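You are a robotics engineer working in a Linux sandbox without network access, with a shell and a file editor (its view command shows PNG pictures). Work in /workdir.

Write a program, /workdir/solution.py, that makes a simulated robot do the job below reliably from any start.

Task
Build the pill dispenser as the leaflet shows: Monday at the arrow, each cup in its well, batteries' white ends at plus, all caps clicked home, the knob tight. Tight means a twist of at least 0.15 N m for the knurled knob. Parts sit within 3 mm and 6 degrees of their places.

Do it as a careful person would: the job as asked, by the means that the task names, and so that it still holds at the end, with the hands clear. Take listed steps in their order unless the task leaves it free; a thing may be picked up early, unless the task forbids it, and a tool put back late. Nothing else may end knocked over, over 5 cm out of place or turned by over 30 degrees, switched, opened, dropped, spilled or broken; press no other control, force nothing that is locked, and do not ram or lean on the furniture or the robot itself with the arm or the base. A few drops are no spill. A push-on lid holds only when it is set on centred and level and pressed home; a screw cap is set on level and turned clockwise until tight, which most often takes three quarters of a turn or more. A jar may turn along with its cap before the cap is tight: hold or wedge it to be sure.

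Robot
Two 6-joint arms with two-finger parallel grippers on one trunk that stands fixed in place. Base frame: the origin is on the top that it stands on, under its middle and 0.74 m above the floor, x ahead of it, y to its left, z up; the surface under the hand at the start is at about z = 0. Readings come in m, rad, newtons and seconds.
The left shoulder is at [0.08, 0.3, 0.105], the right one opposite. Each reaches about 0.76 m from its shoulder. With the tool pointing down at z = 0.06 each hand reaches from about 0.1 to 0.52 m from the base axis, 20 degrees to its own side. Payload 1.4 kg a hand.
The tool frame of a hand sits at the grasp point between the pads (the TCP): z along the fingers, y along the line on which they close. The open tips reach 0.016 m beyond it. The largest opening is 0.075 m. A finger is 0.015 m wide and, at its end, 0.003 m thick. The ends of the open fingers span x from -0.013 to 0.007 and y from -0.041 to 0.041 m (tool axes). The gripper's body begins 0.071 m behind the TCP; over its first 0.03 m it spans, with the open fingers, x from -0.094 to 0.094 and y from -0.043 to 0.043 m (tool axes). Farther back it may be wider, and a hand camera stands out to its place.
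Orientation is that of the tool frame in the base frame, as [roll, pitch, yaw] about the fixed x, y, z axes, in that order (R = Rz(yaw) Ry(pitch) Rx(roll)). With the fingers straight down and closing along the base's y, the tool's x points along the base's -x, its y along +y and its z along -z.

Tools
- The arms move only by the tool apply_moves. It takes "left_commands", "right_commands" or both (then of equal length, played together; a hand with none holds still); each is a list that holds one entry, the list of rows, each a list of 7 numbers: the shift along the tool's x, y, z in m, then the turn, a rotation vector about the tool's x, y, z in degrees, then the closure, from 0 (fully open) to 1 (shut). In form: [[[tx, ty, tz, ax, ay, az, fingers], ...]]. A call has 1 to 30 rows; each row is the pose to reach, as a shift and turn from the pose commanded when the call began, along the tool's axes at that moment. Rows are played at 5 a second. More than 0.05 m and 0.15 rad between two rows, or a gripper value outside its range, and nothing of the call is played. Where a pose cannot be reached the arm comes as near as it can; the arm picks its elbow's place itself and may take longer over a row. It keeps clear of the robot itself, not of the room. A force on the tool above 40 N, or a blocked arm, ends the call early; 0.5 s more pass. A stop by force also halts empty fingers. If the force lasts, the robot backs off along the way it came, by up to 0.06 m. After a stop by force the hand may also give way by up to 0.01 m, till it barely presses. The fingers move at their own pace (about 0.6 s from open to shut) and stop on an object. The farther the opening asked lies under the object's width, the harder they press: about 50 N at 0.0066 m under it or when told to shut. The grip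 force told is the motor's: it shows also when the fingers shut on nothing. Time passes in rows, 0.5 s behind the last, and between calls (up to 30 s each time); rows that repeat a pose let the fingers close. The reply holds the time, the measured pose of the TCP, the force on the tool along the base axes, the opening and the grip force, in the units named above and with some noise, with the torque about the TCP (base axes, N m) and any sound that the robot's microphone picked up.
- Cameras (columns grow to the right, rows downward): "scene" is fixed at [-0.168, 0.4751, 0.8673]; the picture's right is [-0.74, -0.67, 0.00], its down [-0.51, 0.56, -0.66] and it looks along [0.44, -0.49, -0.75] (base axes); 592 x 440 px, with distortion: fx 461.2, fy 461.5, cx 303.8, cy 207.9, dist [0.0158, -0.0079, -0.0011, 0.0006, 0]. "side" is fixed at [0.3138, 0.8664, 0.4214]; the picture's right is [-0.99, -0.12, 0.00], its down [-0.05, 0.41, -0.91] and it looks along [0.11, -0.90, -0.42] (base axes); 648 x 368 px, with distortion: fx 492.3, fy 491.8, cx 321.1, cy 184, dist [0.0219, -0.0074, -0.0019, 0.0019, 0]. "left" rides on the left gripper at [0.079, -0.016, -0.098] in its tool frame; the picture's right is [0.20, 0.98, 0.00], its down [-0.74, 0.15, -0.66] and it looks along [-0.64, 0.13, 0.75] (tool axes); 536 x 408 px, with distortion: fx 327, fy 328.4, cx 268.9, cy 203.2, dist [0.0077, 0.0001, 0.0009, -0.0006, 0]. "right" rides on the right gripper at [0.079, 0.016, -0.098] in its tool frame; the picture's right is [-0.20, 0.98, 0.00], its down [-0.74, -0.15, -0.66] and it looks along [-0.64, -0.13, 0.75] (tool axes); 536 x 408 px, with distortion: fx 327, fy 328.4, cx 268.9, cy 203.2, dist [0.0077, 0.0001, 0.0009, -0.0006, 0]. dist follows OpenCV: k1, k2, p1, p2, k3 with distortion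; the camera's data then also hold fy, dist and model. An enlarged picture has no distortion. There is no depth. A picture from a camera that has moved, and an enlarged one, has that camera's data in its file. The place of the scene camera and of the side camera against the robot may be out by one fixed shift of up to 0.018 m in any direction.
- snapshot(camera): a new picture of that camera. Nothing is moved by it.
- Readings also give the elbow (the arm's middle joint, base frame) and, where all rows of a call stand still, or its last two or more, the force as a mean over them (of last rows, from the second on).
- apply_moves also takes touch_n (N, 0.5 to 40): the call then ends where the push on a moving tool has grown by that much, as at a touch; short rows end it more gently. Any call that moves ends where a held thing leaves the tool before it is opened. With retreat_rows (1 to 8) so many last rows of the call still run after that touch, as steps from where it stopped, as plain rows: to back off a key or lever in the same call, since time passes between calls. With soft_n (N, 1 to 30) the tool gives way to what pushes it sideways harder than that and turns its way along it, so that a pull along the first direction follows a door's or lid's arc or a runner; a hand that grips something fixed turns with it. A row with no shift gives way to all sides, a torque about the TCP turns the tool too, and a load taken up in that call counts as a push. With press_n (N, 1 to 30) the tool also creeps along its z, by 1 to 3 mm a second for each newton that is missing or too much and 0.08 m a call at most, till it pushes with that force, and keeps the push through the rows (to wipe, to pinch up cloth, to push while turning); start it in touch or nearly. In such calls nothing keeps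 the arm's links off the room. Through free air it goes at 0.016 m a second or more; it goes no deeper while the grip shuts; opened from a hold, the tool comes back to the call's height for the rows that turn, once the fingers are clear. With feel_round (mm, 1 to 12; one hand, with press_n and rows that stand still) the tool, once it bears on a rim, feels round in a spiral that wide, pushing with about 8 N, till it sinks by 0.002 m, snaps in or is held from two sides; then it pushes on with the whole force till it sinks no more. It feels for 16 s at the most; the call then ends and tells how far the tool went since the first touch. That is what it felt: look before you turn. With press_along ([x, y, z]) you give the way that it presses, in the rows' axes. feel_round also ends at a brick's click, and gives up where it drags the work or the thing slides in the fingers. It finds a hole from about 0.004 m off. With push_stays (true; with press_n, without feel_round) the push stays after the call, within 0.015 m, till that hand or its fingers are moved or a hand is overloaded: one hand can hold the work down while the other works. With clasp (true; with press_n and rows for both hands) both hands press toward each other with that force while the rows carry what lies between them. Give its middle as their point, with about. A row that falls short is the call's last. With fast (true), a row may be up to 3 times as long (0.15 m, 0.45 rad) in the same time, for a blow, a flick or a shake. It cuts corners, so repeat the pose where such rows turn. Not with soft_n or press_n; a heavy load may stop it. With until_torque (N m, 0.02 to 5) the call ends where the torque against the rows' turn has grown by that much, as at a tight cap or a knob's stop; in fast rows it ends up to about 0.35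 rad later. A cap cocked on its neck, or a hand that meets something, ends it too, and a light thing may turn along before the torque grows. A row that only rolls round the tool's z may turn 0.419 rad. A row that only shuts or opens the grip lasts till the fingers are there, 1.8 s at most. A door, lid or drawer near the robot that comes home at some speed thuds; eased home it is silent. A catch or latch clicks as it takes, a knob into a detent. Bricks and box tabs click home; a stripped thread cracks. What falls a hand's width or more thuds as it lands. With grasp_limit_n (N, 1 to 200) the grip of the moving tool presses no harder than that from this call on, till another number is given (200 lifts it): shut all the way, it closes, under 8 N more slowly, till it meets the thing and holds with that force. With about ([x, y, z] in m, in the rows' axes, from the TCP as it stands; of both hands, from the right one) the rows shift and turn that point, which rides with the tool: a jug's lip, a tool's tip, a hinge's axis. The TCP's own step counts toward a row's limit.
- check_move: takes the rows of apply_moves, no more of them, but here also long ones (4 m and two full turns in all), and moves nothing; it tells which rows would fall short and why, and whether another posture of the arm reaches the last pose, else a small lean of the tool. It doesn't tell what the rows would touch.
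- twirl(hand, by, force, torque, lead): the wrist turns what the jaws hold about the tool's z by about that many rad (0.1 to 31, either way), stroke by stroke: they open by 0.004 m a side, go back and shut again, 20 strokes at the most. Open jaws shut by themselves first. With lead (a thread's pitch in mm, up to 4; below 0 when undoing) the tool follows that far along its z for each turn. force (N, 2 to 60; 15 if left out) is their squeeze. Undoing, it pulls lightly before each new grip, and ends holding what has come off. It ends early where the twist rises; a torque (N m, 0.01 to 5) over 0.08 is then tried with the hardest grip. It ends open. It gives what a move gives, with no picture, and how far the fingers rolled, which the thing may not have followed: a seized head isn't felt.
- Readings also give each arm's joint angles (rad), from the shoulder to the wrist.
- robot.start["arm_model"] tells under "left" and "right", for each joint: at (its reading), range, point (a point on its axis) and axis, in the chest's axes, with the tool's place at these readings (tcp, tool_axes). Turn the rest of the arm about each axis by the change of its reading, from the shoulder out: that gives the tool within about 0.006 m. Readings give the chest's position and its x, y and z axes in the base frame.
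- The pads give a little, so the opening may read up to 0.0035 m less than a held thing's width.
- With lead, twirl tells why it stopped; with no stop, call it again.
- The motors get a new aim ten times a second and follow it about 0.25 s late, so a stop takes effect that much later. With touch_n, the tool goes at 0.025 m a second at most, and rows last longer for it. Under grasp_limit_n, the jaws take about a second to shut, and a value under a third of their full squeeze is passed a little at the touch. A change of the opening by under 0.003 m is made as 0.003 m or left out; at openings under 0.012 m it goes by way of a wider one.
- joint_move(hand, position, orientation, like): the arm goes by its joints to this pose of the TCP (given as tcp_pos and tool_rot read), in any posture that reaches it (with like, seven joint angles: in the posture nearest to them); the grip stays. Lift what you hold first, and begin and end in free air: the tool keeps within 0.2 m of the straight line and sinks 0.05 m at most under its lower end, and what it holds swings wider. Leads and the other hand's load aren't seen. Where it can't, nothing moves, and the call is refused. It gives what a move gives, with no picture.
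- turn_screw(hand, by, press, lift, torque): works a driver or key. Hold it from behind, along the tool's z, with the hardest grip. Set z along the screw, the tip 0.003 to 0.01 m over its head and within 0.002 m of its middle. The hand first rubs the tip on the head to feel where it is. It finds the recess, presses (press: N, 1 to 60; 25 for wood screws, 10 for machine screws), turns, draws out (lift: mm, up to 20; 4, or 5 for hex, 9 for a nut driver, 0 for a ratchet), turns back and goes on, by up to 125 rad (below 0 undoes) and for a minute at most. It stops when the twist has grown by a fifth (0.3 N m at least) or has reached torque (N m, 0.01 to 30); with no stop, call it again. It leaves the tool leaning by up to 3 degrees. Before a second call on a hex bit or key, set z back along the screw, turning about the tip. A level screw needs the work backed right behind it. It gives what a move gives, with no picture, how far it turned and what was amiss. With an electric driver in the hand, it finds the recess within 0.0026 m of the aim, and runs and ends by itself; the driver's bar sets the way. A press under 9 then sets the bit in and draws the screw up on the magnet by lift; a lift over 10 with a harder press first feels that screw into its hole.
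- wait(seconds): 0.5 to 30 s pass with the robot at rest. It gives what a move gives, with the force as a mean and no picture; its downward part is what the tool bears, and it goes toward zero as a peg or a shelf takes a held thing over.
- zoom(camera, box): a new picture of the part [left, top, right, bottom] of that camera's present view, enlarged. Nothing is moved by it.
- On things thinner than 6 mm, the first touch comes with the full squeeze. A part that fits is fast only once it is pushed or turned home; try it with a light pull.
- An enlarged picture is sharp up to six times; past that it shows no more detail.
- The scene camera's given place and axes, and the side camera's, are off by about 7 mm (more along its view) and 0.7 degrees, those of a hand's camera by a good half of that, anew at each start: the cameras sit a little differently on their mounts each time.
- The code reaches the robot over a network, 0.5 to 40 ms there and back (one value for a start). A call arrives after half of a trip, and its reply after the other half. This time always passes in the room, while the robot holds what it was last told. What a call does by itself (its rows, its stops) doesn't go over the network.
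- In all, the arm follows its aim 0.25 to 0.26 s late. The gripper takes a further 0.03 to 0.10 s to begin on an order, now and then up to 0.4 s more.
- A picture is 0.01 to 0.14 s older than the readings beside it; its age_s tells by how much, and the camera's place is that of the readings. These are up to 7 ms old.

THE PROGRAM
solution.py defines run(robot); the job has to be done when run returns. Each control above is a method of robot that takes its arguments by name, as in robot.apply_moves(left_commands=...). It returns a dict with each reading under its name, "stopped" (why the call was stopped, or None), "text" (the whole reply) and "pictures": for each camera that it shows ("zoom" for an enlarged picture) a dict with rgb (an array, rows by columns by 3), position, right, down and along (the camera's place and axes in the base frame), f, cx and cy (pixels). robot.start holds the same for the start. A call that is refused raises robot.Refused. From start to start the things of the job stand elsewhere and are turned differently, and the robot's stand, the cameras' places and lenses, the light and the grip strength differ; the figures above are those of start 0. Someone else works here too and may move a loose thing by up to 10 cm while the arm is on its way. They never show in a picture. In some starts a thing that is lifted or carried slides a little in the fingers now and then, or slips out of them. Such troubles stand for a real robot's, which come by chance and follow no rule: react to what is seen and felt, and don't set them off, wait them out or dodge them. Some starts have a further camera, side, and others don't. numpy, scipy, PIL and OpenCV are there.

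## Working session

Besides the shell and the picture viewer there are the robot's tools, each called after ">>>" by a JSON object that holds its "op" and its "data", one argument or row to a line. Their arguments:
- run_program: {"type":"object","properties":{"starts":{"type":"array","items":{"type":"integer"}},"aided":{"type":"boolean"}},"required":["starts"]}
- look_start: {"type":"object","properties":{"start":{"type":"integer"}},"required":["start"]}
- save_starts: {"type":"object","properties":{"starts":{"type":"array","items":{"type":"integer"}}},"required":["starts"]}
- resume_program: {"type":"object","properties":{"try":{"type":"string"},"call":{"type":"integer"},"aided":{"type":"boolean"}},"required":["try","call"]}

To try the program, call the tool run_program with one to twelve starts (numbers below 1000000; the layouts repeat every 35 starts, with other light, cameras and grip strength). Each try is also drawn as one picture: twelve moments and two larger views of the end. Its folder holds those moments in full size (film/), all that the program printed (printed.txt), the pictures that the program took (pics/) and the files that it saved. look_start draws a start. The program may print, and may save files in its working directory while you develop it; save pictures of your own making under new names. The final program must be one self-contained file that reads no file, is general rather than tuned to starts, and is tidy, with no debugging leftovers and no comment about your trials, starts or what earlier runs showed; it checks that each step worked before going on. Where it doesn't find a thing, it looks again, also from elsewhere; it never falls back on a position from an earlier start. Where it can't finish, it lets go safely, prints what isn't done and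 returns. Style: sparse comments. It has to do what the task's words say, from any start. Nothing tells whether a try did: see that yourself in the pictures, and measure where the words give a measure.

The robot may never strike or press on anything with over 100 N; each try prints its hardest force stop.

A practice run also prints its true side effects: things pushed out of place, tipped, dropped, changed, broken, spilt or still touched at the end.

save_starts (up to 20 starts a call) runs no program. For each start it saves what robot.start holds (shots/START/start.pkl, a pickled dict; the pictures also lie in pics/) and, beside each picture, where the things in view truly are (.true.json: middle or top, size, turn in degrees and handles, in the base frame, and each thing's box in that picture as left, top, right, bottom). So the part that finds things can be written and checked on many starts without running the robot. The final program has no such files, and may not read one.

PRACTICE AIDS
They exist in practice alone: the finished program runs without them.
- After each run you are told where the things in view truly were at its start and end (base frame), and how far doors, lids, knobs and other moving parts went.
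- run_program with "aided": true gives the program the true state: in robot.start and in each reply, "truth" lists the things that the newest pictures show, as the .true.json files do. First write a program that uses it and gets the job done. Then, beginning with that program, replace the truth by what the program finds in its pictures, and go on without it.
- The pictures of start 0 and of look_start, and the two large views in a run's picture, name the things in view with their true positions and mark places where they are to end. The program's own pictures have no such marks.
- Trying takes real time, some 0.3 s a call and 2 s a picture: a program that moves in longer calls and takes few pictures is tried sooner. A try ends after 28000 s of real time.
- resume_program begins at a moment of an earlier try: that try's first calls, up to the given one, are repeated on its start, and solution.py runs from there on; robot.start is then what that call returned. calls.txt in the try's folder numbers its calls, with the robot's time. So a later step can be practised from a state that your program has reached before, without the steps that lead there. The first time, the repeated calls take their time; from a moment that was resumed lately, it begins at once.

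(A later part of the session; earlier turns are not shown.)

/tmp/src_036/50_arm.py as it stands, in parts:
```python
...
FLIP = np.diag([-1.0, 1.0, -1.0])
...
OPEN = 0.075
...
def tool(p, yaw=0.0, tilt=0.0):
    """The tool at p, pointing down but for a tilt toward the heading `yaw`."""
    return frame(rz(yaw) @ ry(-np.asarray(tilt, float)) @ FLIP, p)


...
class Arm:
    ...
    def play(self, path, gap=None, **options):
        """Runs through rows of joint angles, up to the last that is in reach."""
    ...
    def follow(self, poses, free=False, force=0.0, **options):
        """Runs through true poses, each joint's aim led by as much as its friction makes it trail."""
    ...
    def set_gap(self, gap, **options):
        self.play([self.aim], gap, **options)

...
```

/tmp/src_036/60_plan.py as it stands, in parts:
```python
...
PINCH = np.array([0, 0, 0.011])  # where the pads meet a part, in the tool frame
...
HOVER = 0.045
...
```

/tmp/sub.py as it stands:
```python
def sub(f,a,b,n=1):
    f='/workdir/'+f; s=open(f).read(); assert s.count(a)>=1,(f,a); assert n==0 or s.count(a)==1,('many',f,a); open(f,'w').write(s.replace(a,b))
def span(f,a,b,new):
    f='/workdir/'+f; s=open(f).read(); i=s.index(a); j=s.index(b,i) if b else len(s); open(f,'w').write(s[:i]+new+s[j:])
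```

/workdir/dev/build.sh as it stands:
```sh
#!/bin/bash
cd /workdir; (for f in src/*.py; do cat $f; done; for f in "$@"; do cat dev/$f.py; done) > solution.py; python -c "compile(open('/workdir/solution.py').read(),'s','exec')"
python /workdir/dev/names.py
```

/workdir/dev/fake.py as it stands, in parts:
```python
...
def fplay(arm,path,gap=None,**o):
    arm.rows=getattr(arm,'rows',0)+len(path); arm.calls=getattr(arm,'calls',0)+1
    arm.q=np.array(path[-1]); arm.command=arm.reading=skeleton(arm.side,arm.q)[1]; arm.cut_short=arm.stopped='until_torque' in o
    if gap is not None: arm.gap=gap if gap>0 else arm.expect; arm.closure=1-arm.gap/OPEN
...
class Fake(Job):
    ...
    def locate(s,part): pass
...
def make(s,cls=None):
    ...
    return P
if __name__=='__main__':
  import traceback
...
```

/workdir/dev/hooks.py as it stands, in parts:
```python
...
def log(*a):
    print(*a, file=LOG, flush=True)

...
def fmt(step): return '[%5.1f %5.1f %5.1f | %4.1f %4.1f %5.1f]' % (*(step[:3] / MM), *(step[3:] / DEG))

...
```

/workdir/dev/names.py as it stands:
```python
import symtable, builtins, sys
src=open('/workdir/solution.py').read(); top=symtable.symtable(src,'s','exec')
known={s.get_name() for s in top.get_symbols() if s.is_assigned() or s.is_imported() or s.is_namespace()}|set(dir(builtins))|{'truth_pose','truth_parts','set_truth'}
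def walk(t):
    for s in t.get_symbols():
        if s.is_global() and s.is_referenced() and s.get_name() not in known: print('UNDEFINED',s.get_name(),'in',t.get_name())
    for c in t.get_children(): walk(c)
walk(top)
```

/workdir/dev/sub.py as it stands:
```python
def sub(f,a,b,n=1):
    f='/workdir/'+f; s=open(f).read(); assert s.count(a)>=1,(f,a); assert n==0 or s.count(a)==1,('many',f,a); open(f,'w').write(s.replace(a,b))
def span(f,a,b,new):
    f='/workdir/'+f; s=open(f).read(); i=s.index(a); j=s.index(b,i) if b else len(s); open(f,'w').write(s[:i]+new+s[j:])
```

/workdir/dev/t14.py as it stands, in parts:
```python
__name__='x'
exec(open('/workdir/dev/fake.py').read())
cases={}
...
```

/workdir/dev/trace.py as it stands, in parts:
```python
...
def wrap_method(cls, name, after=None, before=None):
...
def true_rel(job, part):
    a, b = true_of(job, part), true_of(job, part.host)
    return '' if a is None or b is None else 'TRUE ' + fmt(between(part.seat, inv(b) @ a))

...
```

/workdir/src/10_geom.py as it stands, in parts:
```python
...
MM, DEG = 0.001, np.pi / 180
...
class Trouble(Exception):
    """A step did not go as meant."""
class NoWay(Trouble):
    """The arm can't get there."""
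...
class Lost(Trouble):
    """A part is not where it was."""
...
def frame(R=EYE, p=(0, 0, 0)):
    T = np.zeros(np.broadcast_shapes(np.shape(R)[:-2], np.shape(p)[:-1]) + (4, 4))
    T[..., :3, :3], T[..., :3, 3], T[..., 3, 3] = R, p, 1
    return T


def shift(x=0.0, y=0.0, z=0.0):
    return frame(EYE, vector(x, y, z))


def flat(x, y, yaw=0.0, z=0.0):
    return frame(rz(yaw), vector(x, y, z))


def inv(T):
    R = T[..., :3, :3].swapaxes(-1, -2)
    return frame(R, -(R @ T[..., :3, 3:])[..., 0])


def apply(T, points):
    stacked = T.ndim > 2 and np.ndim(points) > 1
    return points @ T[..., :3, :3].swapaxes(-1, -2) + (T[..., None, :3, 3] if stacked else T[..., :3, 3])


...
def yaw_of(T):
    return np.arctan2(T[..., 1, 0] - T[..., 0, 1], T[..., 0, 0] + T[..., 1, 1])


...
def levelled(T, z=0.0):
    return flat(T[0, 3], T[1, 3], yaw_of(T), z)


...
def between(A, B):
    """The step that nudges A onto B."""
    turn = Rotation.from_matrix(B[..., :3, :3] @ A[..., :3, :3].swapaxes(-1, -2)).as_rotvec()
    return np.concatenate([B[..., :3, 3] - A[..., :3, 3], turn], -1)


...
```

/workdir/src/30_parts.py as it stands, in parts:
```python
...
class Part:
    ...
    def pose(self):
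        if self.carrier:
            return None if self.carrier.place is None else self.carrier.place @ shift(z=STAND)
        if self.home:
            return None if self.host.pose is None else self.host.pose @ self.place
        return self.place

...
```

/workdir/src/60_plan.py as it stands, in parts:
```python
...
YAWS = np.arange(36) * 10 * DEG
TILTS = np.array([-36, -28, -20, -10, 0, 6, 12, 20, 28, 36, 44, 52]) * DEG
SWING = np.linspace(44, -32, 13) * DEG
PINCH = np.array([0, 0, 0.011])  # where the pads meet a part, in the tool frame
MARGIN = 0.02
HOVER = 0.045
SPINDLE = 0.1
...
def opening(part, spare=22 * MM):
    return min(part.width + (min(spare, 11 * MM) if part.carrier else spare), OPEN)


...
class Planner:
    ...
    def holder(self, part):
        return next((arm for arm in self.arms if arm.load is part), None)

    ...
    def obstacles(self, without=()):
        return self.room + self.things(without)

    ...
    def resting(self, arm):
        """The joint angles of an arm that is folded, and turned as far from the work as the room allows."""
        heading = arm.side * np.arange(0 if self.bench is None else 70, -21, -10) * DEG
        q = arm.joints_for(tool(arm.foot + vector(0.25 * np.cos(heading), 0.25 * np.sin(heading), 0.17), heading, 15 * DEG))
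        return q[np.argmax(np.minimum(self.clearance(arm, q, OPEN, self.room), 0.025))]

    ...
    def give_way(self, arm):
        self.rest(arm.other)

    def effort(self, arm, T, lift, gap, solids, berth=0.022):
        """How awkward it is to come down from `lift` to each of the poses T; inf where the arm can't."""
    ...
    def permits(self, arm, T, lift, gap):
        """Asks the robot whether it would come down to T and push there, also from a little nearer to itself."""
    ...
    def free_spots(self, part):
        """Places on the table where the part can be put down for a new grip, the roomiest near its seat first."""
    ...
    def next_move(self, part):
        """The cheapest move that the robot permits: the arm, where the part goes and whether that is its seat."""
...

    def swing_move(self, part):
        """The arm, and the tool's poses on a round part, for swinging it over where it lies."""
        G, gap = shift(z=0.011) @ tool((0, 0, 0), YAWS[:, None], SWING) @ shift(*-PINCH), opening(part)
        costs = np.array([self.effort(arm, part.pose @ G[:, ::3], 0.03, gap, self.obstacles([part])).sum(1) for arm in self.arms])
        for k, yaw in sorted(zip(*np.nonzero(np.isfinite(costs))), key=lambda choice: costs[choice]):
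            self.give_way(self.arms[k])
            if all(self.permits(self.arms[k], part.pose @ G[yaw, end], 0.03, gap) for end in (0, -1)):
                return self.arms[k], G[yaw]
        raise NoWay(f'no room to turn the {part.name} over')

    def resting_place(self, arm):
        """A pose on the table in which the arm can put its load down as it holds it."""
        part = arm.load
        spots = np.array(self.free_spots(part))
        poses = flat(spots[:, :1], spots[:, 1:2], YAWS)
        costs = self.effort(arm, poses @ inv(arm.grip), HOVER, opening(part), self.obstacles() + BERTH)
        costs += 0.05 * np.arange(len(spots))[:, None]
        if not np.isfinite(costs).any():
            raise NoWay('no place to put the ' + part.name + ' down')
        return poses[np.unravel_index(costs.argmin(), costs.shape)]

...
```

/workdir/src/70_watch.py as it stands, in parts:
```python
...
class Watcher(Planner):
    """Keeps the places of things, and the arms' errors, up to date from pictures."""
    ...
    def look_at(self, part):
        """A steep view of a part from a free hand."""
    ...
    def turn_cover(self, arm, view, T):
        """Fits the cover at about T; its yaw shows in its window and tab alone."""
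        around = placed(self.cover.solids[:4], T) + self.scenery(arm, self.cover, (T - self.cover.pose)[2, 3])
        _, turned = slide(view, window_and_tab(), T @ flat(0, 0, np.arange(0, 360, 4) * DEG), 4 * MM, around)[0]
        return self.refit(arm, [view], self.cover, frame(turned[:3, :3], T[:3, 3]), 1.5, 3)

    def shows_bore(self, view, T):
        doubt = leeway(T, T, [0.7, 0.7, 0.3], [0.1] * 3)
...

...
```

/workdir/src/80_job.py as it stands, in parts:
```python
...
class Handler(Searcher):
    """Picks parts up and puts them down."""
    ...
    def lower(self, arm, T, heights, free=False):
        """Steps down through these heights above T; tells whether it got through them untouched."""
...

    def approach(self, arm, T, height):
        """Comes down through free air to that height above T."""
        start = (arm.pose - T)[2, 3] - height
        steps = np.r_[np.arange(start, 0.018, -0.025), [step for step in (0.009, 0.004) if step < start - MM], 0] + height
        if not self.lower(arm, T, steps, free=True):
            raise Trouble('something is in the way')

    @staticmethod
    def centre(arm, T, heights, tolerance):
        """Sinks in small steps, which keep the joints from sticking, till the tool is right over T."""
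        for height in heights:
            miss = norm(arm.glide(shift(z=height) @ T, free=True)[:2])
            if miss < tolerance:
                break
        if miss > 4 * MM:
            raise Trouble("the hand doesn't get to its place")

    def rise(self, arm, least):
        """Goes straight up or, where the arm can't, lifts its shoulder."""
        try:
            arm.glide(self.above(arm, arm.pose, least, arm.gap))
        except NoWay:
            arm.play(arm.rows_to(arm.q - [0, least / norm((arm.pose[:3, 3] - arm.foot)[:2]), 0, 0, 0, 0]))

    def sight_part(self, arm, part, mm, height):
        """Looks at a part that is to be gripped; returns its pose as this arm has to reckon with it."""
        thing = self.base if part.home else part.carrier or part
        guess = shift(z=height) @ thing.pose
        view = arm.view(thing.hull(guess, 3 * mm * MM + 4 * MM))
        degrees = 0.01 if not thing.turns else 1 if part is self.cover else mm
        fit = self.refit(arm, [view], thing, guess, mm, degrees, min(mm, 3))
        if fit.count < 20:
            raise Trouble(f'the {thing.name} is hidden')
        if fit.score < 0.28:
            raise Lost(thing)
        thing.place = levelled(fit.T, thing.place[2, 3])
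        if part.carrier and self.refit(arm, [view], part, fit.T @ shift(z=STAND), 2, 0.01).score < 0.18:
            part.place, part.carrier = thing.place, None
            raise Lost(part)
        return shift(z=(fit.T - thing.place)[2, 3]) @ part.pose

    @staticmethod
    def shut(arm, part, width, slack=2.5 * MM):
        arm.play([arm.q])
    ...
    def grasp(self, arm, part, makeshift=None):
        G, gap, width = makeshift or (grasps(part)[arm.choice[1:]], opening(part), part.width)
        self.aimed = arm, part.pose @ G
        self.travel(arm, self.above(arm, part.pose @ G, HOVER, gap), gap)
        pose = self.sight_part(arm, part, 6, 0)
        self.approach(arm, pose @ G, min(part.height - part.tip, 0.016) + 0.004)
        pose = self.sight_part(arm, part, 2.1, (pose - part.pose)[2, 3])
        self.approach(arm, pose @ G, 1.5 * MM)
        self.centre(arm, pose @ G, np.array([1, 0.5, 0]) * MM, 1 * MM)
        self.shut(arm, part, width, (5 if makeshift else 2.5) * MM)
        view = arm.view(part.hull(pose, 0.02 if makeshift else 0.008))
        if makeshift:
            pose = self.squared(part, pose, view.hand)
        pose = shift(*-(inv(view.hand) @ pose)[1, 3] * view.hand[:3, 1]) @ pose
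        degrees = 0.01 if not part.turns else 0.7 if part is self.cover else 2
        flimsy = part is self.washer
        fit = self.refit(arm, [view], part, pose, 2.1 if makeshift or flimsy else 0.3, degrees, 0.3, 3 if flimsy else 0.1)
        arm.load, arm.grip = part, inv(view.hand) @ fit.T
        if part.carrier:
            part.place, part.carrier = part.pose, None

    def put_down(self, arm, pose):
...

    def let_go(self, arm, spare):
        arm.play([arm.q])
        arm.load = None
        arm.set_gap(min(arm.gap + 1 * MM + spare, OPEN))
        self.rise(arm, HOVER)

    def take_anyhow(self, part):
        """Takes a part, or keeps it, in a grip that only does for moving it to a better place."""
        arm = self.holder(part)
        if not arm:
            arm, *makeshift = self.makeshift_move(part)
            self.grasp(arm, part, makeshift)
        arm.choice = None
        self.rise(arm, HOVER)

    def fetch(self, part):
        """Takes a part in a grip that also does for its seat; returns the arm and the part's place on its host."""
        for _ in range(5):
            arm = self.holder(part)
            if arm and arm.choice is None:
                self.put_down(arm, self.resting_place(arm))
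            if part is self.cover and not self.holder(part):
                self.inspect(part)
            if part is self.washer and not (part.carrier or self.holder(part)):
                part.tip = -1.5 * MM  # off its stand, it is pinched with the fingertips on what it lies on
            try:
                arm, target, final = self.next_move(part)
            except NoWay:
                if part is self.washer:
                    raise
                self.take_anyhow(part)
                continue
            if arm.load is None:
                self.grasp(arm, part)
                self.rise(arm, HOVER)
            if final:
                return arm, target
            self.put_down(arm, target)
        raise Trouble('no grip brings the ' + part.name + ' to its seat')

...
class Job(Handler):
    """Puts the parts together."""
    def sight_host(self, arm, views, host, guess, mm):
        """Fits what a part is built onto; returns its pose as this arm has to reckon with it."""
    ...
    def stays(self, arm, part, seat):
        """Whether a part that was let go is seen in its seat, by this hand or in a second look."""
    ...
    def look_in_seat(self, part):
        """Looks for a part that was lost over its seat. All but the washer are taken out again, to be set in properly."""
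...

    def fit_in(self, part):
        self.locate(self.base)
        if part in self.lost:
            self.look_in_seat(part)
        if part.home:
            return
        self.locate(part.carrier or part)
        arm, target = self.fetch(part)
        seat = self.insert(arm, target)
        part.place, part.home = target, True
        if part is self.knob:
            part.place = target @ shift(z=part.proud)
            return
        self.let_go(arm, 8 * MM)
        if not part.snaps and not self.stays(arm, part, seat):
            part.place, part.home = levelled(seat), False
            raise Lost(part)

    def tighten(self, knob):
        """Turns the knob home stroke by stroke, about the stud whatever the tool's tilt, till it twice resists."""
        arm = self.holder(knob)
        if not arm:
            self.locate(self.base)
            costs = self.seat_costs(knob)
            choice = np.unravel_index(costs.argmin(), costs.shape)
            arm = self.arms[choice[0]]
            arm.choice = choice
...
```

```bash
cd /workdir; python - <<'E'
exec(open('/workdir/dev/sub.py').read())
f='src/80_job.py'
sub(f,'''        thing.place = levelled(fit.T, thing.place[2, 3])
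''','''        thing.place = levelled(fit.T, thing.place[2, 3])
        part.overturned = thing is self.knob and self.shows_bore(view, fit.T)
''')
sub(f,'''        pose = self.sight_part(arm, part, 6, 0)
''','''        pose = self.sight_part(arm, part, 6, 0)
        if part.overturned and not makeshift:
            raise Trouble(f'the {part.name} lies upside down')
''')
span(f,'    def let_go(self, arm, spare):','    def take_anyhow','''    @staticmethod
    def release(arm, spare):
        arm.play([arm.q])
        arm.load = None
        arm.set_gap(min(arm.gap + 1 * MM + spare, OPEN))

    def let_go(self, arm, spare):
        self.release(arm, spare)
        self.rise(arm, HOVER)

    def roll_over(self, part):
        """Rights a round part in two swings, between which it stands on its rim between the open fingers."""
        arm, swing = self.swing_move(part)
        arm.choice = None
        self.grasp(arm, part, (swing[0], opening(part), part.width))
        for on_rim in (False, True):
            path = flat(*apply(arm.pose, PINCH)[:2], yaw_of(part.pose)) @ swing
            if on_rim:
                arm.follow(shift(z=3 * MM) @ path[::-1])
                self.shut(arm, part, part.width, 5 * MM)
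            arm.follow(shift(z=0.015) @ path)
            self.lower(arm, path[-1], np.arange(12, -4, -2.5) * MM)
            self.release(arm, 14 * MM)
        part.overturned = False
        self.rise(arm, HOVER)

''')
sub(f,'''            try:
                arm, target, final = self.next_move(part)
''','''            try:
                if part.overturned:
                    self.roll_over(part)
                arm, target, final = self.next_move(part)
''')
span(f,'    def fit_in(self, part):','    def tighten','''    def is_keyed(self):
        """Whether the cover is seen turned as the keys on the base want it."""
        arm, view = self.look_at(self.cover)
        seat = self.sight_host(arm, [view], self.base, self.base.pose, 4) @ self.cover.seat
        return abs(yaw_of(inv(seat) @ self.turn_cover(arm, view, seat).T)) < 3 * DEG

    def set_in(self, part):
        self.locate(part.carrier or part)
        arm, target = self.fetch(part)
        seat = self.insert(arm, target)
        part.place, part.home = target, True
        if part is self.knob:
            part.place = target @ shift(z=part.proud)
            return
        self.let_go(arm, 8 * MM)
        if not part.snaps and not self.stays(arm, part, seat):
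            part.place, part.home = levelled(seat), False
            raise Lost(part)

    def fit_in(self, part):
        self.locate(self.base)
        if part in self.lost:
            self.look_in_seat(part)
        if not part.home:
            self.set_in(part)
        if part is self.cover and not self.is_keyed():
            part.place, part.home = part.pose, False
            raise Trouble("the cover's tab is not between its keys")

''')
E
cat >> dev/trace.py <<'E'
def t_turn(job, fit, arm, view, T):
    log('  %d turn_cover %.2f' % (job.robot.n, fit.score), fmt(between(T, fit.T)), true_rel(job, job.cover))
wrap_method(Watcher, 'turn_cover', t_turn)
wrap_method(Job, 'is_keyed', lambda job, r: log('  is_keyed', r))
wrap_method(Watcher, 'shows_bore', lambda job, r, *a: log('  bore', r))
wrap_method(Planner, 'swing_move', lambda job, r, part: log('## swing', r[0].hand, 'yaw %.0f' % (yaw_of(part.pose @ r[1][6] @ frame(FLIP)) / DEG), 'call', job.robot.n))
E
cat > dev/x15.py <<'E'

START = int(os.getcwd().rsplit('start', 1)[1])
WHICH = [4, 7, 12, 14]
TWIST = {0: 18, 1: -18, 2: 0}[START % 3]
_insert = Job.insert
def insert(job, arm, target):
    global TWIST
    if arm.load is job.cover and TWIST:
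        turn, TWIST = flat(0, 0, TWIST * DEG), 0
        log('INJECT twist'); return _insert(job, arm, target @ turn) @ inv(turn)
    if arm.load is job.knob:
        log('knob fetched'); job.put_down(arm, job.resting_place(arm)); job.robot.snapshot(camera=arm.hand); raise SystemExit
    return _insert(job, arm, target)
Job.insert = insert
_fit_in = Job.fit_in
FLIPPED = []
def fit_in(job, part):
    if part is job.knob and not FLIPPED:
        FLIPPED.append(1); log('INJECT flip'); job.roll_over(part)
    return _fit_in(job, part)
Job.fit_in = fit_in
_release = Handler.release
def release(arm, spare):
    _release(arm, spare)
    if FLIPPED: cv2.imwrite('rel_%04d.jpg' % arm.robot.n, arm.view().rgb[:, :, ::-1])
Handler.release = staticmethod(release)
_run2 = run
def run(robot):
    try: _run2(robot)
    except SystemExit: log('END')
E
cat > dev/t26.py <<'E'
exec(open('/workdir/dev/fake.py').read().split("if __name__")[0])
Fake.shows_bore=lambda s,*a: False
for s in range(35):
    P=make(s)
    for p in P.parts[:14]: p.place,p.home,p.carrier=p.seat,True,None
    for a in P.arms: fplay(a,[P.resting(a)])
    out=[]
    for where in ('own','rest','r1','r2','r3'):
        if where=='rest':
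            P.take_anyhow(P.knob); a=P.holder(P.knob); P.put_down(a,P.resting_place(a))
        elif where!='own':
            sp=P.free_spots(P.knob); P.knob.place=flat(*sp[np.random.randint(len(sp))][:2])
        try: P.roll_over(P.knob); out.append('ok')
        except Trouble as e: out.append(str(e)+' %s'%P.knob.place[:2,3].round(2))
        for a in P.arms: a.load=None; a.shunned=[]; fplay(a,[P.resting(a)])
    print(s,out,flush=True)
E
export OMP_NUM_THREADS=1 OPENBLAS_NUM_THREADS=1; dev/build.sh; time python dev/t26.py
```

```text
0 ['no room to turn the knob over [0.5  0.36]', 'no room to turn the knob over [0.42 0.1 ]', 'no room to turn the knob over [ 0.14 -0.07]', 'ok', 'ok']
1 ['no room to turn the knob over [0.5  0.56]', 'no room to turn the knob over [0.44 0.28]', 'ok', 'no room to turn the knob over [0.49 0.43]', 'ok']
2 ['no room to turn the knob over [0.5  0.56]', 'no room to turn the knob over [0.44 0.28]', 'ok', 'ok', 'ok']
3 ['no room to turn the knob over [0.42 0.06]', 'ok', 'no room to turn the knob over [ 0.34 -0.52]', 'no room to turn the knob over [ 0.17 -0.27]', 'ok']
4 ['no room to turn the knob over [0.5  0.56]', 'no room to turn the knob over [0.42 0.3 ]', 'no room to turn the knob over [0.47 0.25]', 'ok', 'ok']
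5 ['no room to turn the knob over [0.5  0.21]', 'no room to turn the knob over [0.37 0.  ]', 'ok', 'ok', 'ok']
6 ['no room to turn the knob over [0.5  0.36]', 'no room to turn the knob over [0.42 0.1 ]', 'ok', 'ok', 'ok']
7 ['no room to turn the knob over [0.5  0.56]', 'no room to turn the knob over [0.42 0.3 ]', 'ok', 'no room to turn the knob over [0.17 0.23]', 'ok']
8 ['no room to turn the knob over [0.5  0.56]', 'no room to turn the knob over [0.42 0.3 ]', 'ok', 'ok', 'no room to turn the knob over [0.44 0.25]']
9 ['no room to turn the knob over [0.5  0.36]', 'no room to turn the knob over [0.42 0.1 ]', 'ok', 'ok', 'ok']
10 ['no room to turn the knob over [0.5  0.46]', 'no room to turn the knob over [0.42 0.18]', 'no room to turn the knob over [ 0.14 -0.02]', 'no room to turn the knob over [0.34 0.18]', 'ok']
11 ['no room to turn the knob over [0.42 0.06]', 'ok', 'ok', 'no room to turn the knob over [ 0.42 -0.2 ]', 'ok']
12 ['no room to turn the knob over [0.5  0.56]', 'no room to turn the knob over [0.42 0.3 ]', 'no room to turn the knob over [0.49 0.43]', 'ok', 'ok']
13 ['no room to turn the knob over [0.5  0.36]', 'no room to turn the knob over [0.42 0.1 ]', 'no room to turn the knob over [ 0.37 -0.25]', 'no room to turn the knob over [0.39 0.1 ]', 'ok']
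14 ['no room to turn the knob over [0.5  0.26]', 'no room to turn the knob over [0.34 0.  ]', 'ok', 'ok', 'no room to turn the knob over [0.39 0.  ]']
15 ['no room to turn the knob over [0.5  0.11]', 'ok', 'no room to turn the knob over [ 0.37 -0.15]', 'ok', 'ok']
16 ['ok', 'no room to turn the knob over [0.39 0.2 ]', 'no room to turn the knob over [ 0.34 -0.12]', 'ok', 'ok']
17 ['no room to turn the knob over [0.5  0.26]', 'no room to turn the knob over [0.34 0.  ]', 'no room to turn the knob over [ 0.47 -0.3 ]', 'no room to turn the knob over [ 0.47 -0.3 ]', 'ok']
18 ['no room to turn the knob over [0.5  0.31]', 'no room to turn the knob over [0.39 0.05]', 'ok', 'ok', 'no room to turn the knob over [0.29 0.03]']
19 ['no room to turn the knob over [0.4  0.56]', 'no room to turn the knob over [0.39 0.3 ]', 'no room to turn the knob over [0.44 0.25]', 'no room to turn the knob over [0.37 0.3 ]', 'ok']
20 ['no room to turn the knob over [0.5  0.41]', 'no room to turn the knob over [0.44 0.15]', 'ok', 'no room to turn the knob over [0.44 0.23]', 'no room to turn the knob over [ 0.39 -0.22]']
21 ['no room to turn the knob over [0.5  0.26]', 'no room to turn the knob over [ 0.32 -0.02]', 'ok', 'ok', 'ok']
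22 ['no room to turn the knob over [0.4  0.29]', 'no room to turn the knob over [0.39 0.1 ]', 'ok', 'no room to turn the knob over [0.44 0.05]', 'no room to turn the knob over [0.44 0.08]']
23 ['no room to turn the knob over [0.5  0.36]', 'no room to turn the knob over [0.44 0.08]', 'no room to turn the knob over [0.37 0.08]', 'ok', 'no room to turn the knob over [0.14 0.03]']
24 ['no room to turn the knob over [0.5  0.26]', 'no room to turn the knob over [0.34 0.  ]', 'ok', 'ok', 'ok']
25 ['no room to turn the knob over [0.55 0.44]', 'no room to turn the knob over [0.44 0.3 ]', 'ok', 'ok', 'ok']
26 ['no room to turn the knob over [0.5  0.26]', 'no room to turn the knob over [0.34 0.  ]', 'ok', 'no room to turn the knob over [ 0.32 -0.35]', 'ok']
27 ['no room to turn the knob over [0.5  0.46]', 'no room to turn the knob over [0.42 0.2 ]', 'no room to turn the knob over [0.42 0.2 ]', 'no room to turn the knob over [0.34 0.2 ]', 'ok']
28 ['ok', 'no room to turn the knob over [0.35 0.28]', 'no room to turn the knob over [ 0.34 -0.05]', 'no room to turn the knob over [0.14 0.05]', 'no room to turn the knob over [0.14 0.05]']
29 ['ok', 'ok', 'no room to turn the knob over [0.39 0.08]', 'ok', 'ok']
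30 ['no room to turn the knob over [0.42 0.26]', 'no room to turn the knob over [ 0.32 -0.02]', 'ok', 'ok', 'no room to turn the knob over [ 0.32 -0.02]']
31 ['no room to turn the knob over [0.42 0.46]', 'no room to turn the knob over [0.44 0.18]', 'no room to turn the knob over [ 0.42 -0.12]', 'no room to turn the knob over [0.44 0.18]', 'no room to turn the knob over [ 0.14 -0.02]']
32 ['ok', 'no room to turn the knob over [0.32 0.18]', 'ok', 'ok', 'no room to turn the knob over [0.39 0.2 ]']
33 ['no room to turn the knob over [0.4  0.09]', 'ok', 'ok', 'ok', 'no room to turn the knob over [ 0.27 -0.42]']
34 ['no room to turn the knob over [0.42 0.51]', 'no room to turn the knob over [0.42 0.28]', 'no room to turn the knob over [0.34 0.25]', 'no room to turn the knob over [ 0.39 -0.05]', 'no room to turn the knob over [0.44 0.25]']
real	0m44.404s
user	0m43.796s
sys	0m0.473s
```

```bash
cd /workdir; python - <<'E'
exec(open('/workdir/dev/sub.py').read())
f='src/60_plan.py'
sub(f,'''SWING = np.linspace(44, -32, 13) * DEG
''','')
sub(f,'''MARGIN = 0.02
''','''SWINGS = shift(z=0.011) @ tool((0, 0, 0), YAWS[:, None], np.linspace(44, -32, 13) * DEG) @ shift(*-PINCH)
MARGIN = 0.02
''')
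span(f,'    def swing_move(self, part):','    def resting_place','''    def swing_costs(self, part, pose):
        """Costs by arm and yaw of swinging a round part over at this pose."""
        T, solids = pose @ SWINGS[:, ::3], self.obstacles([part])
        return np.array([self.effort(arm, T, 0.03, opening(part), solids).sum(1) for arm in self.arms])

    def swing_move(self, part):
        """The arm, and the tool's poses on the part, for swinging it over where it lies."""
        costs = self.swing_costs(part, part.pose)
        for k, yaw in sorted(zip(*np.nonzero(np.isfinite(costs))), key=lambda choice: costs[choice]):
            self.give_way(self.arms[k])
            if all(self.permits(self.arms[k], part.pose @ SWINGS[yaw, end], 0.03, opening(part)) for end in (0, -1)):
                return self.arms[k], SWINGS[yaw]
        raise NoWay(f'no room to turn the {part.name} over')

''')
sub(f,'''        costs += 0.05 * np.arange(len(spots))[:, None]
''','''        costs += 0.05 * np.arange(len(spots))[:, None]
        if part.overturned:
            costs += [[self.swing_costs(part, pose).min()] for pose in poses[:, 0]]
''')
E
cat > dev/t26.py <<'E'
exec(open('/workdir/dev/fake.py').read().split("if __name__")[0])
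Fake.shows_bore=lambda s,*a: s.knob.overturned
for s in range(35):
    P=make(s)
    for p in P.parts[:14]: p.place,p.home,p.carrier=p.seat,True,None
    for a in P.arms: fplay(a,[P.resting(a)])
    out=[]; t0=time.time()
    for where in ('own','r1','r2'):
        if where!='own':
            sp=P.free_spots(P.knob); P.knob.place=flat(*sp[np.random.randint(len(sp))][:2])
        P.knob.overturned=True; P.downs=0
        try: P.fetch(P.knob); out.append('ok %d'%P.downs)
        except Trouble as e: out.append(str(e)+' %s'%P.knob.place[:2,3].round(2))
        for a in P.arms: a.load=None; a.shunned=[]; fplay(a,[P.resting(a)])
    print(s,out,'%.0f'%(time.time()-t0),flush=True)
E
export OMP_NUM_THREADS=1 OPENBLAS_NUM_THREADS=1; dev/build.sh; time python dev/t26.py
```

```text
0 ['ok 1', 'ok 0', 'ok 0'] 2
1 ['ok 1', 'ok 1', 'ok 0'] 2
2 ['ok 1', 'ok 0', 'ok 0'] 1
3 ['ok 1', 'ok 1', 'ok 1'] 5
4 ['ok 1', 'ok 1', 'ok 0'] 2
5 ['ok 1', 'ok 1', 'ok 1'] 5
6 ['ok 1', 'ok 0', 'ok 0'] 1
7 ['ok 1', 'ok 0', 'ok 0'] 2
8 ['ok 1', 'ok 1', 'ok 0'] 2
9 ['ok 1', 'ok 0', 'ok 1'] 3
10 ['ok 1', 'ok 0', 'ok 1'] 3
11 ['ok 1', 'ok 0', 'ok 1'] 9
12 ['ok 1', 'ok 0', 'ok 0'] 2
13 ['ok 1', 'ok 1', 'ok 0'] 3
14 ['ok 1', 'ok 0', 'ok 0'] 2
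15 ['ok 1', 'ok 0', 'ok 0'] 5
16 ['ok 0', 'ok 0', 'ok 0'] 1
17 ['ok 1', 'ok 0', 'ok 0'] 3
18 ['ok 1', 'ok 0', 'ok 1'] 3
19 ['ok 1', 'ok 1', 'ok 0'] 3
20 ['ok 1', 'ok 0', 'ok 1'] 4
21 ['ok 1', 'ok 1', 'ok 0'] 3
22 ['ok 1', 'ok 1', 'ok 0'] 2
23 ['ok 1', 'ok 0', 'ok 0'] 2
24 ['ok 1', 'ok 1', 'ok 0'] 3
25 ['ok 1', 'ok 0', 'ok 0'] 1
26 ['ok 1', 'ok 0', 'ok 1'] 3
27 ['ok 1', 'ok 1', 'ok 0'] 4
28 ['ok 0', 'ok 1', 'ok 0'] 3
29 ['ok 0', 'ok 1', 'ok 0'] 3
30 ['ok 1', 'ok 1', 'ok 1'] 3
31 ['ok 1', 'ok 0', 'ok 0'] 1
32 ['ok 0', 'ok 1', 'ok 1'] 3
33 ['ok 1', 'ok 0', 'ok 0'] 2
34 ['ok 1', 'ok 0', 'ok 0'] 1
real	1m40.323s
user	1m39.428s
sys	0m0.837s
```

```bash
cd /workdir; python - <<'E'
exec(open('/workdir/dev/sub.py').read())
span('dev/x15.py','_fit_in = Job.fit_in','_release =','''FLIPPED = []
_bore = Watcher.shows_bore
Watcher.shows_bore = lambda job, *a: _bore(job, *a) or not FLIPPED
wrap_method(Handler, 'roll_over', lambda job, r, part: (FLIPPED.append(1), log('  rolled over, call', job.robot.n)))
''')
sub('dev/x15.py',"if FLIPPED: cv2","if arm.robot.n > 0 and 33.6 > (arm.gap - spare) / MM > 30.6 + 0 * len(FLIPPED) or spare == 14 * MM: cv2")
E
dev/build.sh hooks trace x9 x15
```

```text
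(no output)
```

>>> {"op": "run_program", "data": {
  "starts": [70,74,75,76,87,90,83,85],
  "aided": true
}}

```text
start 70: the program ran to its end; ended at 528 s after 775 calls; force stops 0; side effects: none; picture: runs/037_start70/film.png
truly, at the start (base frame, m): dispenser base middle [0.36, -0.08, 0.05], turned -90.0 degrees; monday dose cup middle [0.221, -0.29, 0.016], turned 18.0 degrees; tuesday dose cup middle [0.146, -0.115, 0.016], turned -148.0 degrees; wednesday dose cup middle [0.205, -0.412, 0.016], turned 9.0 degrees; thursday dose cup middle [0.369, -0.247, 0.016], turned -166.0 degrees; friday dose cup middle [0.142, -0.291, 0.016], turned -119.0 degrees; saturday dose cup middle [0.316, -0.409, 0.016], turned -12.0 degrees; sunday dose cup middle [0.199, -0.237, 0.016], turned -107.0 degrees; cup wheel middle [0.415, 0.145, 0.015], turned -50.0 degrees; dispenser cover middle [0.493, -0.46, 0.029], turned -97.0 degrees; cover washer middle [0.447, -0.222, 0.013], turned -119.0 degrees; dispenser battery middle [0.179, 0.205, 0.007], turned -22.0 degrees; dispenser battery middle [0.573, 0.308, 0.007], turned -62.0 degrees; battery hatch middle [0.255, 0.165, 0.011], turned -90.0 degrees; alarm lens middle [0.295, 0.334, 0.012], turned -140.0 degrees; window lid middle [0.149, 0.037, 0.012], turned -173.0 degrees
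truly, at the end (base frame, m): dispenser base middle [0.36, -0.08, 0.05], turned -90.0 degrees; monday dose cup middle [0.345, -0.079, 0.05], turned 138.0 degrees; tuesday dose cup middle [0.146, -0.115, 0.016], turned -148.0 degrees; wednesday dose cup middle [0.205, -0.412, 0.016], turned 9.0 degrees; thursday dose cup middle [0.369, -0.247, 0.016], turned -166.0 degrees; friday dose cup middle [0.142, -0.291, 0.016], turned -119.0 degrees; saturday dose cup middle [0.316, -0.409, 0.016], turned -12.0 degrees; sunday dose cup middle [0.199, -0.237, 0.016], turned -107.0 degrees; cup wheel middle [0.4, -0.08, 0.045], turned -91.0 degrees; dispenser cover middle [0.394, -0.08, 0.057], turned -90.0 degrees; cover washer middle [0.447, -0.222, 0.013], turned -119.0 degrees; dispenser battery middle [0.179, 0.205, 0.007], turned -22.0 degrees; dispenser battery middle [0.573, 0.308, 0.007], turned -62.0 degrees; battery hatch middle [0.255, 0.165, 0.011], turned -90.0 degrees; alarm lens middle [0.295, 0.334, 0.012], turned -140.0 degrees; window lid middle [0.149, 0.037, 0.012], turned -173.0 degrees

start 74: the program ran to its end; ended at 464 s after 719 calls; force stops 0; side effects: none; picture: runs/037_start74/film.png
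truly, at the start (base frame, m): dispenser base middle [0.36, 0.12, 0.05], turned -90.0 degrees; monday dose cup middle [0.399, -0.151, 0.016], turned 115.0 degrees; tuesday dose cup middle [0.134, 0.169, 0.016], turned 152.0 degrees; wednesday dose cup middle [0.284, -0.236, 0.016], turned -31.0 degrees; thursday dose cup middle [0.255, -0.017, 0.016], turned -100.0 degrees; friday dose cup middle [0.115, -0.005, 0.016], turned -83.0 degrees; saturday dose cup middle [0.204, -0.176, 0.016], turned -106.0 degrees; sunday dose cup middle [0.26, -0.071, 0.016], turned -124.0 degrees; cup wheel middle [0.398, 0.351, 0.015], turned -53.0 degrees; dispenser cover middle [0.56, -0.262, 0.029], turned 151.0 degrees; cover washer middle [0.481, -0.056, 0.013], turned -84.0 degrees; dispenser battery middle [0.14, 0.249, 0.007], turned 131.0 degrees; dispenser battery middle [0.225, 0.29, 0.007], turned 146.0 degrees; battery hatch middle [0.106, 0.507, 0.011], turned 126.0 degrees; alarm lens middle [0.146, 0.421, 0.012], turned 109.0 degrees; window lid middle [0.34, 0.532, 0.012], turned 116.0 degrees
truly, at the end (base frame, m): dispenser base middle [0.36, 0.12, 0.05], turned -90.0 degrees; monday dose cup middle [0.345, 0.12, 0.05], turned 176.0 degrees; tuesday dose cup middle [0.134, 0.169, 0.016], turned 152.0 degrees; wednesday dose cup middle [0.284, -0.236, 0.016], turned -31.0 degrees; friday dose cup middle [0.115, -0.005, 0.016], turned -83.0 degrees; saturday dose cup middle [0.204, -0.176, 0.016], turned -106.0 degrees; sunday dose cup middle [0.26, -0.071, 0.016], turned -124.0 degrees; cup wheel middle [0.401, 0.12, 0.045], turned -90.0 degrees; dispenser cover middle [0.394, 0.119, 0.057], turned -90.0 degrees; cover washer middle [0.481, -0.056, 0.013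], turned -84.0 degrees; dispenser battery middle [0.14, 0.249, 0.007], turned 131.0 degrees; dispenser battery middle [0.225, 0.29, 0.007], turned 146.0 degrees; battery hatch middle [0.106, 0.507, 0.011], turned 126.0 degrees; alarm lens middle [0.146, 0.421, 0.012], turned 109.0 degrees; window lid middle [0.34, 0.532, 0.012], turned 116.0 degrees; knurled knob middle [0.422, 0.299, 0.01], turned 47.0 degrees

start 75: the program ran to its end; ended at 673 s after 823 calls; force stops 0; side effects: none; picture: runs/037_start75/film.png
truly, at the start (base frame, m): dispenser base middle [0.339, -0.184, 0.05], turned -84.0 degrees; monday dose cup middle [0.236, -0.411, 0.016], turned -46.0 degrees; tuesday dose cup middle [0.146, -0.277, 0.016], turned -104.0 degrees; wednesday dose cup middle [0.128, -0.441, 0.016], turned -58.0 degrees; thursday dose cup middle [0.367, -0.369, 0.016], turned -87.0 degrees; friday dose cup middle [0.202, -0.355, 0.016], turned -11.0 degrees; saturday dose cup middle [0.287, -0.538, 0.016], turned -129.0 degrees; sunday dose cup middle [0.302, -0.353, 0.016], turned -91.0 degrees; cup wheel middle [0.398, 0.043, 0.015], turned 179.0 degrees; dispenser cover middle [0.466, -0.544, 0.029], turned 90.0 degrees; cover washer middle [0.434, -0.372, 0.013], turned -70.0 degrees; dispenser battery middle [0.255, 0.034, 0.007], turned 179.0 degrees; dispenser battery middle [0.089, 0.118, 0.007], turned -154.0 degrees; battery hatch middle [0.118, -0.071, 0.011], turned 162.0 degrees; alarm lens middle [0.321, 0.179, 0.012], turned -36.0 degrees; window lid middle [0.312, 0.283, 0.012], turned -122.0 degrees
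truly, at the end (base frame, m): dispenser base middle [0.339, -0.184, 0.05], turned -84.0 degrees; monday dose cup middle [0.323, -0.186, 0.05], turned -1.0 degrees; tuesday dose cup middle [0.146, -0.277, 0.016], turned -104.0 degrees; wednesday dose cup middle [0.128, -0.441, 0.016], turned -58.0 degrees; thursday dose cup middle [0.367, -0.369, 0.016], turned -87.0 degrees; friday dose cup middle [0.202, -0.355, 0.016], turned -11.0 degrees; saturday dose cup middle [0.287, -0.538, 0.016], turned -129.0 degrees; sunday dose cup middle [0.302, -0.353, 0.016], turned -91.0 degrees; cup wheel middle [0.379, -0.18, 0.045], turned -84.0 degrees; dispenser cover middle [0.373, -0.18, 0.057], turned -85.0 degrees; cover washer middle [0.434, -0.372, 0.013], turned -70.0 degrees; dispenser battery middle [0.255, 0.034, 0.007], turned 179.0 degrees; dispenser battery middle [0.089, 0.118, 0.007], turned -154.0 degrees; battery hatch middle [0.118, -0.071, 0.011], turned 162.0 degrees; alarm lens middle [0.321, 0.179, 0.012], turned -36.0 degrees; window lid middle [0.312, 0.283, 0.012], turned -122.0 degrees

start 76: the program ran to its end; ended at 603 s after 854 calls; force stops 0; side effects: none; picture: runs/037_start76/film.png
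truly, at the start (base frame, m): dispenser base middle [0.36, -0.072, 0.05], turned -92.0 degrees; monday dose cup middle [0.338, -0.351, 0.016], turned -166.0 degrees; tuesday dose cup middle [0.221, -0.295, 0.016], turned 70.0 degrees; wednesday dose cup middle [0.231, -0.476, 0.016], turned 87.0 degrees; thursday dose cup middle [0.374, -0.247, 0.016], turned -80.0 degrees; friday dose cup middle [0.247, -0.385, 0.016], turned 27.0 degrees; saturday dose cup middle [0.354, -0.453, 0.016], turned 174.0 degrees; sunday dose cup middle [0.306, -0.255, 0.016], turned 98.0 degrees; cup wheel middle [0.372, 0.155, 0.015], turned -103.0 degrees; dispenser cover middle [0.536, -0.395, 0.029], turned 109.0 degrees; cover washer middle [0.451, -0.216, 0.013], turned -92.0 degrees; dispenser battery middle [0.228, 0.089, 0.007], turned -178.0 degrees; dispenser battery middle [0.183, -0.145, 0.007], turned 123.0 degrees; battery hatch middle [0.131, 0.016, 0.011], turned -97.0 degrees; window lid middle [0.125, 0.163, 0.012], turned -27.0 degrees; knurled knob middle [0.41, 0.331, 0.01], turned -6.0 degrees
truly, at the end (base frame, m): dispenser base middle [0.36, -0.072, 0.05], turned -92.0 degrees; monday dose cup middle [0.345, -0.072, 0.05], turned -88.0 degrees; tuesday dose cup middle [0.221, -0.295, 0.016], turned 70.0 degrees; wednesday dose cup middle [0.231, -0.476, 0.016], turned 87.0 degrees; thursday dose cup middle [0.374, -0.247, 0.016], turned -80.0 degrees; friday dose cup middle [0.247, -0.385, 0.016], turned 27.0 degrees; saturday dose cup middle [0.354, -0.453, 0.016], turned 174.0 degrees; sunday dose cup middle [0.306, -0.255, 0.016], turned 98.0 degrees; cup wheel middle [0.401, -0.073, 0.045], turned -92.0 degrees; dispenser cover middle [0.394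, -0.074, 0.057], turned -93.0 degrees; cover washer middle [0.451, -0.216, 0.013], turned -92.0 degrees; dispenser battery middle [0.228, 0.089, 0.007], turned -178.0 degrees; dispenser battery middle [0.183, -0.145, 0.007], turned 123.0 degrees; battery hatch middle [0.131, 0.016, 0.011], turned -97.0 degrees; window lid middle [0.125, 0.163, 0.012], turned -27.0 degrees; knurled knob middle [0.399, 0.096, 0.01], turned -68.0 degrees

start 87: the program ran to its end; ended at 512 s after 719 calls; force stops 0; side effects: none; picture: runs/037_start87/film.png
truly, at the start (base frame, m): dispenser base middle [0.36, -0.18, 0.05], turned -90.0 degrees; monday dose cup middle [0.259, -0.448, 0.016], turned -91.0 degrees; tuesday dose cup middle [0.142, -0.257, 0.016], turned 107.0 degrees; wednesday dose cup middle [0.161, -0.46, 0.016], turned 157.0 degrees; thursday dose cup middle [0.395, -0.311, 0.016], turned 71.0 degrees; friday dose cup middle [0.132, -0.351, 0.016], turned -136.0 degrees; saturday dose cup middle [0.308, -0.511, 0.016], turned -139.0 degrees; sunday dose cup middle [0.288, -0.362, 0.016], turned -83.0 degrees; cup wheel middle [0.415, 0.045, 0.015], turned -50.0 degrees; dispenser cover middle [0.493, -0.541, 0.029], turned -98.0 degrees; cover washer middle [0.444, -0.383, 0.013], turned -54.0 degrees; dispenser battery middle [0.178, -0.158, 0.007], turned 19.0 degrees; dispenser battery middle [0.279, 0.015, 0.007], turned -74.0 degrees; battery hatch middle [0.162, 0.166, 0.011], turned 98.0 degrees; alarm lens middle [0.322, 0.232, 0.012], turned 86.0 degrees; window lid middle [0.194, 0.005, 0.012], turned -49.0 degrees
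truly, at the end (base frame, m): dispenser base middle [0.358, -0.143, 0.05], turned -85.0 degrees; monday dose cup middle [0.342, -0.144, 0.05], turned -46.0 degrees; tuesday dose cup middle [0.142, -0.257, 0.016], turned 107.0 degrees; wednesday dose cup middle [0.161, -0.46, 0.016], turned 157.0 degrees; thursday dose cup middle [0.395, -0.311, 0.016], turned 71.0 degrees; friday dose cup middle [0.132, -0.351, 0.016], turned -136.0 degrees; saturday dose cup middle [0.308, -0.511, 0.016], turned -139.0 degrees; sunday dose cup middle [0.288, -0.362, 0.016], turned -83.0 degrees; cup wheel middle [0.398, -0.14, 0.045], turned -85.0 degrees; dispenser cover middle [0.391, -0.14, 0.057], turned -84.0 degrees; cover washer middle [0.444, -0.383, 0.013], turned -54.0 degrees; dispenser battery middle [0.178, -0.158, 0.007], turned 19.0 degrees; dispenser battery middle [0.279, 0.015, 0.007], turned -74.0 degrees; battery hatch middle [0.162, 0.166, 0.011], turned 98.0 degrees; alarm lens middle [0.322, 0.232, 0.012], turned 86.0 degrees; window lid middle [0.194, 0.005, 0.012], turned -49.0 degrees

start 90: the program ran to its end; ended at 600 s after 837 calls; force stops 0; side effects: none; picture: runs/037_start90/film.png
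truly, at the start (base frame, m): dispenser base middle [0.371, -0.019, 0.05], turned -92.0 degrees; monday dose cup middle [0.376, -0.247, 0.016], turned -122.0 degrees; tuesday dose cup middle [0.191, -0.252, 0.016], turned -81.0 degrees; wednesday dose cup middle [0.246, -0.462, 0.016], turned -161.0 degrees; thursday dose cup middle [0.284, -0.181, 0.016], turned -28.0 degrees; friday dose cup middle [0.101, -0.14, 0.016], turned -156.0 degrees; saturday dose cup middle [0.295, -0.314, 0.016], turned -47.0 degrees; sunday dose cup middle [0.179, -0.058, 0.016], turned -84.0 degrees; cup wheel middle [0.413, 0.201, 0.015], turned 80.0 degrees; dispenser cover middle [0.561, -0.372, 0.029], turned -36.0 degrees; cover washer middle [0.487, -0.15, 0.013], turned -89.0 degrees; dispenser battery middle [0.276, 0.161, 0.007], turned 122.0 degrees; dispenser battery middle [0.18, -0.121, 0.007], turned 93.0 degrees; battery hatch middle [0.284, 0.378, 0.011], turned 55.0 degrees; alarm lens middle [0.205, 0.214, 0.012], turned -26.0 degrees; window lid middle [0.448, 0.353, 0.012], turned 16.0 degrees
truly, at the end (base frame, m): dispenser base middle [0.371, -0.019, 0.05], turned -92.0 degrees; monday dose cup middle [0.355, -0.017, 0.05], turned -64.0 degrees; tuesday dose cup middle [0.191, -0.252, 0.016], turned -81.0 degrees; wednesday dose cup middle [0.246, -0.462, 0.016], turned -161.0 degrees; thursday dose cup middle [0.284, -0.181, 0.016], turned -28.0 degrees; friday dose cup middle [0.101, -0.14, 0.016], turned -156.0 degrees; saturday dose cup middle [0.295, -0.314, 0.016], turned -47.0 degrees; sunday dose cup middle [0.179, -0.058, 0.016], turned -84.0 degrees; cup wheel middle [0.411, -0.02, 0.045], turned -93.0 degrees; dispenser cover middle [0.404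, -0.02, 0.057], turned -91.0 degrees; cover washer middle [0.487, -0.15, 0.013], turned -89.0 degrees; dispenser battery middle [0.276, 0.161, 0.007], turned 122.0 degrees; dispenser battery middle [0.18, -0.121, 0.007], turned 93.0 degrees; battery hatch middle [0.284, 0.378, 0.011], turned 55.0 degrees; alarm lens middle [0.205, 0.214, 0.012], turned -26.0 degrees; window lid middle [0.448, 0.353, 0.012], turned 16.0 degrees

start 83: the program ran to its end; ended at 549 s after 717 calls; force stops 0; side effects: none; picture: runs/037_start83/film.png
truly, at the start (base frame, m): dispenser base middle [0.36, -0.08, 0.05], turned -90.0 degrees; monday dose cup middle [0.238, -0.347, 0.016], turned -80.0 degrees; tuesday dose cup middle [0.163, -0.284, 0.016], turned -6.0 degrees; wednesday dose cup middle [0.11, -0.439, 0.016], turned -73.0 degrees; thursday dose cup middle [0.383, -0.227, 0.016], turned 161.0 degrees; friday dose cup middle [0.231, -0.233, 0.016], turned -58.0 degrees; saturday dose cup middle [0.234, -0.401, 0.016], turned -67.0 degrees; sunday dose cup middle [0.328, -0.236, 0.016], turned -166.0 degrees; cup wheel middle [0.374, 0.161, 0.015], turned -81.0 degrees; dispenser cover middle [0.498, -0.461, 0.029], turned 51.0 degrees; cover washer middle [0.478, -0.239, 0.013], turned -111.0 degrees; dispenser battery middle [0.115, 0.066, 0.007], turned -54.0 degrees; dispenser battery middle [0.147, -0.085, 0.007], turned 38.0 degrees; battery hatch middle [0.171, 0.192, 0.011], turned -176.0 degrees; alarm lens middle [0.338, 0.345, 0.012], turned 177.0 degrees; window lid middle [0.14, -0.007, 0.012], turned -43.0 degrees
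truly, at the end (base frame, m): dispenser base middle [0.36, -0.08, 0.05], turned -90.0 degrees; monday dose cup middle [0.345, -0.079, 0.05], turned 80.0 degrees; tuesday dose cup middle [0.163, -0.284, 0.016], turned -6.0 degrees; wednesday dose cup middle [0.11, -0.439, 0.016], turned -73.0 degrees; thursday dose cup middle [0.383, -0.227, 0.016], turned 161.0 degrees; friday dose cup middle [0.231, -0.233, 0.016], turned -58.0 degrees; saturday dose cup middle [0.234, -0.401, 0.016], turned -67.0 degrees; sunday dose cup middle [0.328, -0.236, 0.016], turned -166.0 degrees; cup wheel middle [0.4, -0.08, 0.045], turned -91.0 degrees; dispenser cover middle [0.393, -0.08, 0.057], turned -90.0 degrees; cover washer middle [0.478, -0.239, 0.013], turned -111.0 degrees; dispenser battery middle [0.115, 0.066, 0.007], turned -54.0 degrees; dispenser battery middle [0.147, -0.085, 0.007], turned 38.0 degrees; battery hatch middle [0.171, 0.192, 0.011], turned -176.0 degrees; alarm lens middle [0.338, 0.345, 0.012], turned 177.0 degrees; window lid middle [0.14, -0.007, 0.012], turned -43.0 degrees

start 85: the program ran to its end; ended at 525 s after 719 calls; force stops 0; side effects: none; picture: runs/037_start85/film.png
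truly, at the start (base frame, m): dispenser base middle [0.322, -0.332, 0.05], turned -92.0 degrees; monday dose cup middle [0.25, -0.63, 0.016], turned 125.0 degrees; tuesday dose cup middle [0.202, -0.517, 0.016], turned 114.0 degrees; wednesday dose cup middle [0.194, -0.728, 0.016], turned 85.0 degrees; thursday dose cup middle [0.333, -0.539, 0.016], turned -131.0 degrees; friday dose cup middle [0.025, -0.467, 0.016], turned -5.0 degrees; saturday dose cup middle [0.313, -0.747, 0.016], turned 78.0 degrees; sunday dose cup middle [0.282, -0.461, 0.016], turned -7.0 degrees; cup wheel middle [0.339, -0.095, 0.015], turned 177.0 degrees; dispenser cover middle [0.493, -0.709, 0.029], turned 4.0 degrees; cover washer middle [0.424, -0.488, 0.013], turned -92.0 degrees; dispenser battery middle [0.138, -0.411, 0.007], turned 26.0 degrees; dispenser battery middle [0.142, 0.041, 0.007], turned -124.0 degrees; battery hatch middle [0.172, -0.055, 0.011], turned 170.0 degrees; alarm lens middle [0.324, 0.076, 0.012], turned 101.0 degrees; window lid middle [0.132, -0.137, 0.012], turned -6.0 degrees
truly, at the end (base frame, m): dispenser base middle [0.322, -0.332, 0.05], turned -92.0 degrees; monday dose cup middle [0.307, -0.331, 0.05], turned -177.0 degrees; tuesday dose cup middle [0.202, -0.517, 0.016], turned 114.0 degrees; wednesday dose cup middle [0.194, -0.728, 0.016], turned 85.0 degrees; thursday dose cup middle [0.333, -0.539, 0.016], turned -131.0 degrees; friday dose cup middle [0.025, -0.467, 0.016], turned -5.0 degrees; saturday dose cup middle [0.313, -0.747, 0.016], turned 78.0 degrees; sunday dose cup middle [0.282, -0.461, 0.016], turned -7.0 degrees; cup wheel middle [0.362, -0.333, 0.045], turned -91.0 degrees; dispenser cover middle [0.355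, -0.334, 0.057], turned -92.0 degrees; cover washer middle [0.424, -0.488, 0.013], turned -92.0 degrees; dispenser battery middle [0.138, -0.411, 0.007], turned 26.0 degrees; dispenser battery middle [0.142, 0.041, 0.007], turned -124.0 degrees; battery hatch middle [0.172, -0.055, 0.011], turned 170.0 degrees; alarm lens middle [0.324, 0.076, 0.012], turned 101.0 degrees; window lid middle [0.132, -0.137, 0.012], turned -6.0 degrees
```

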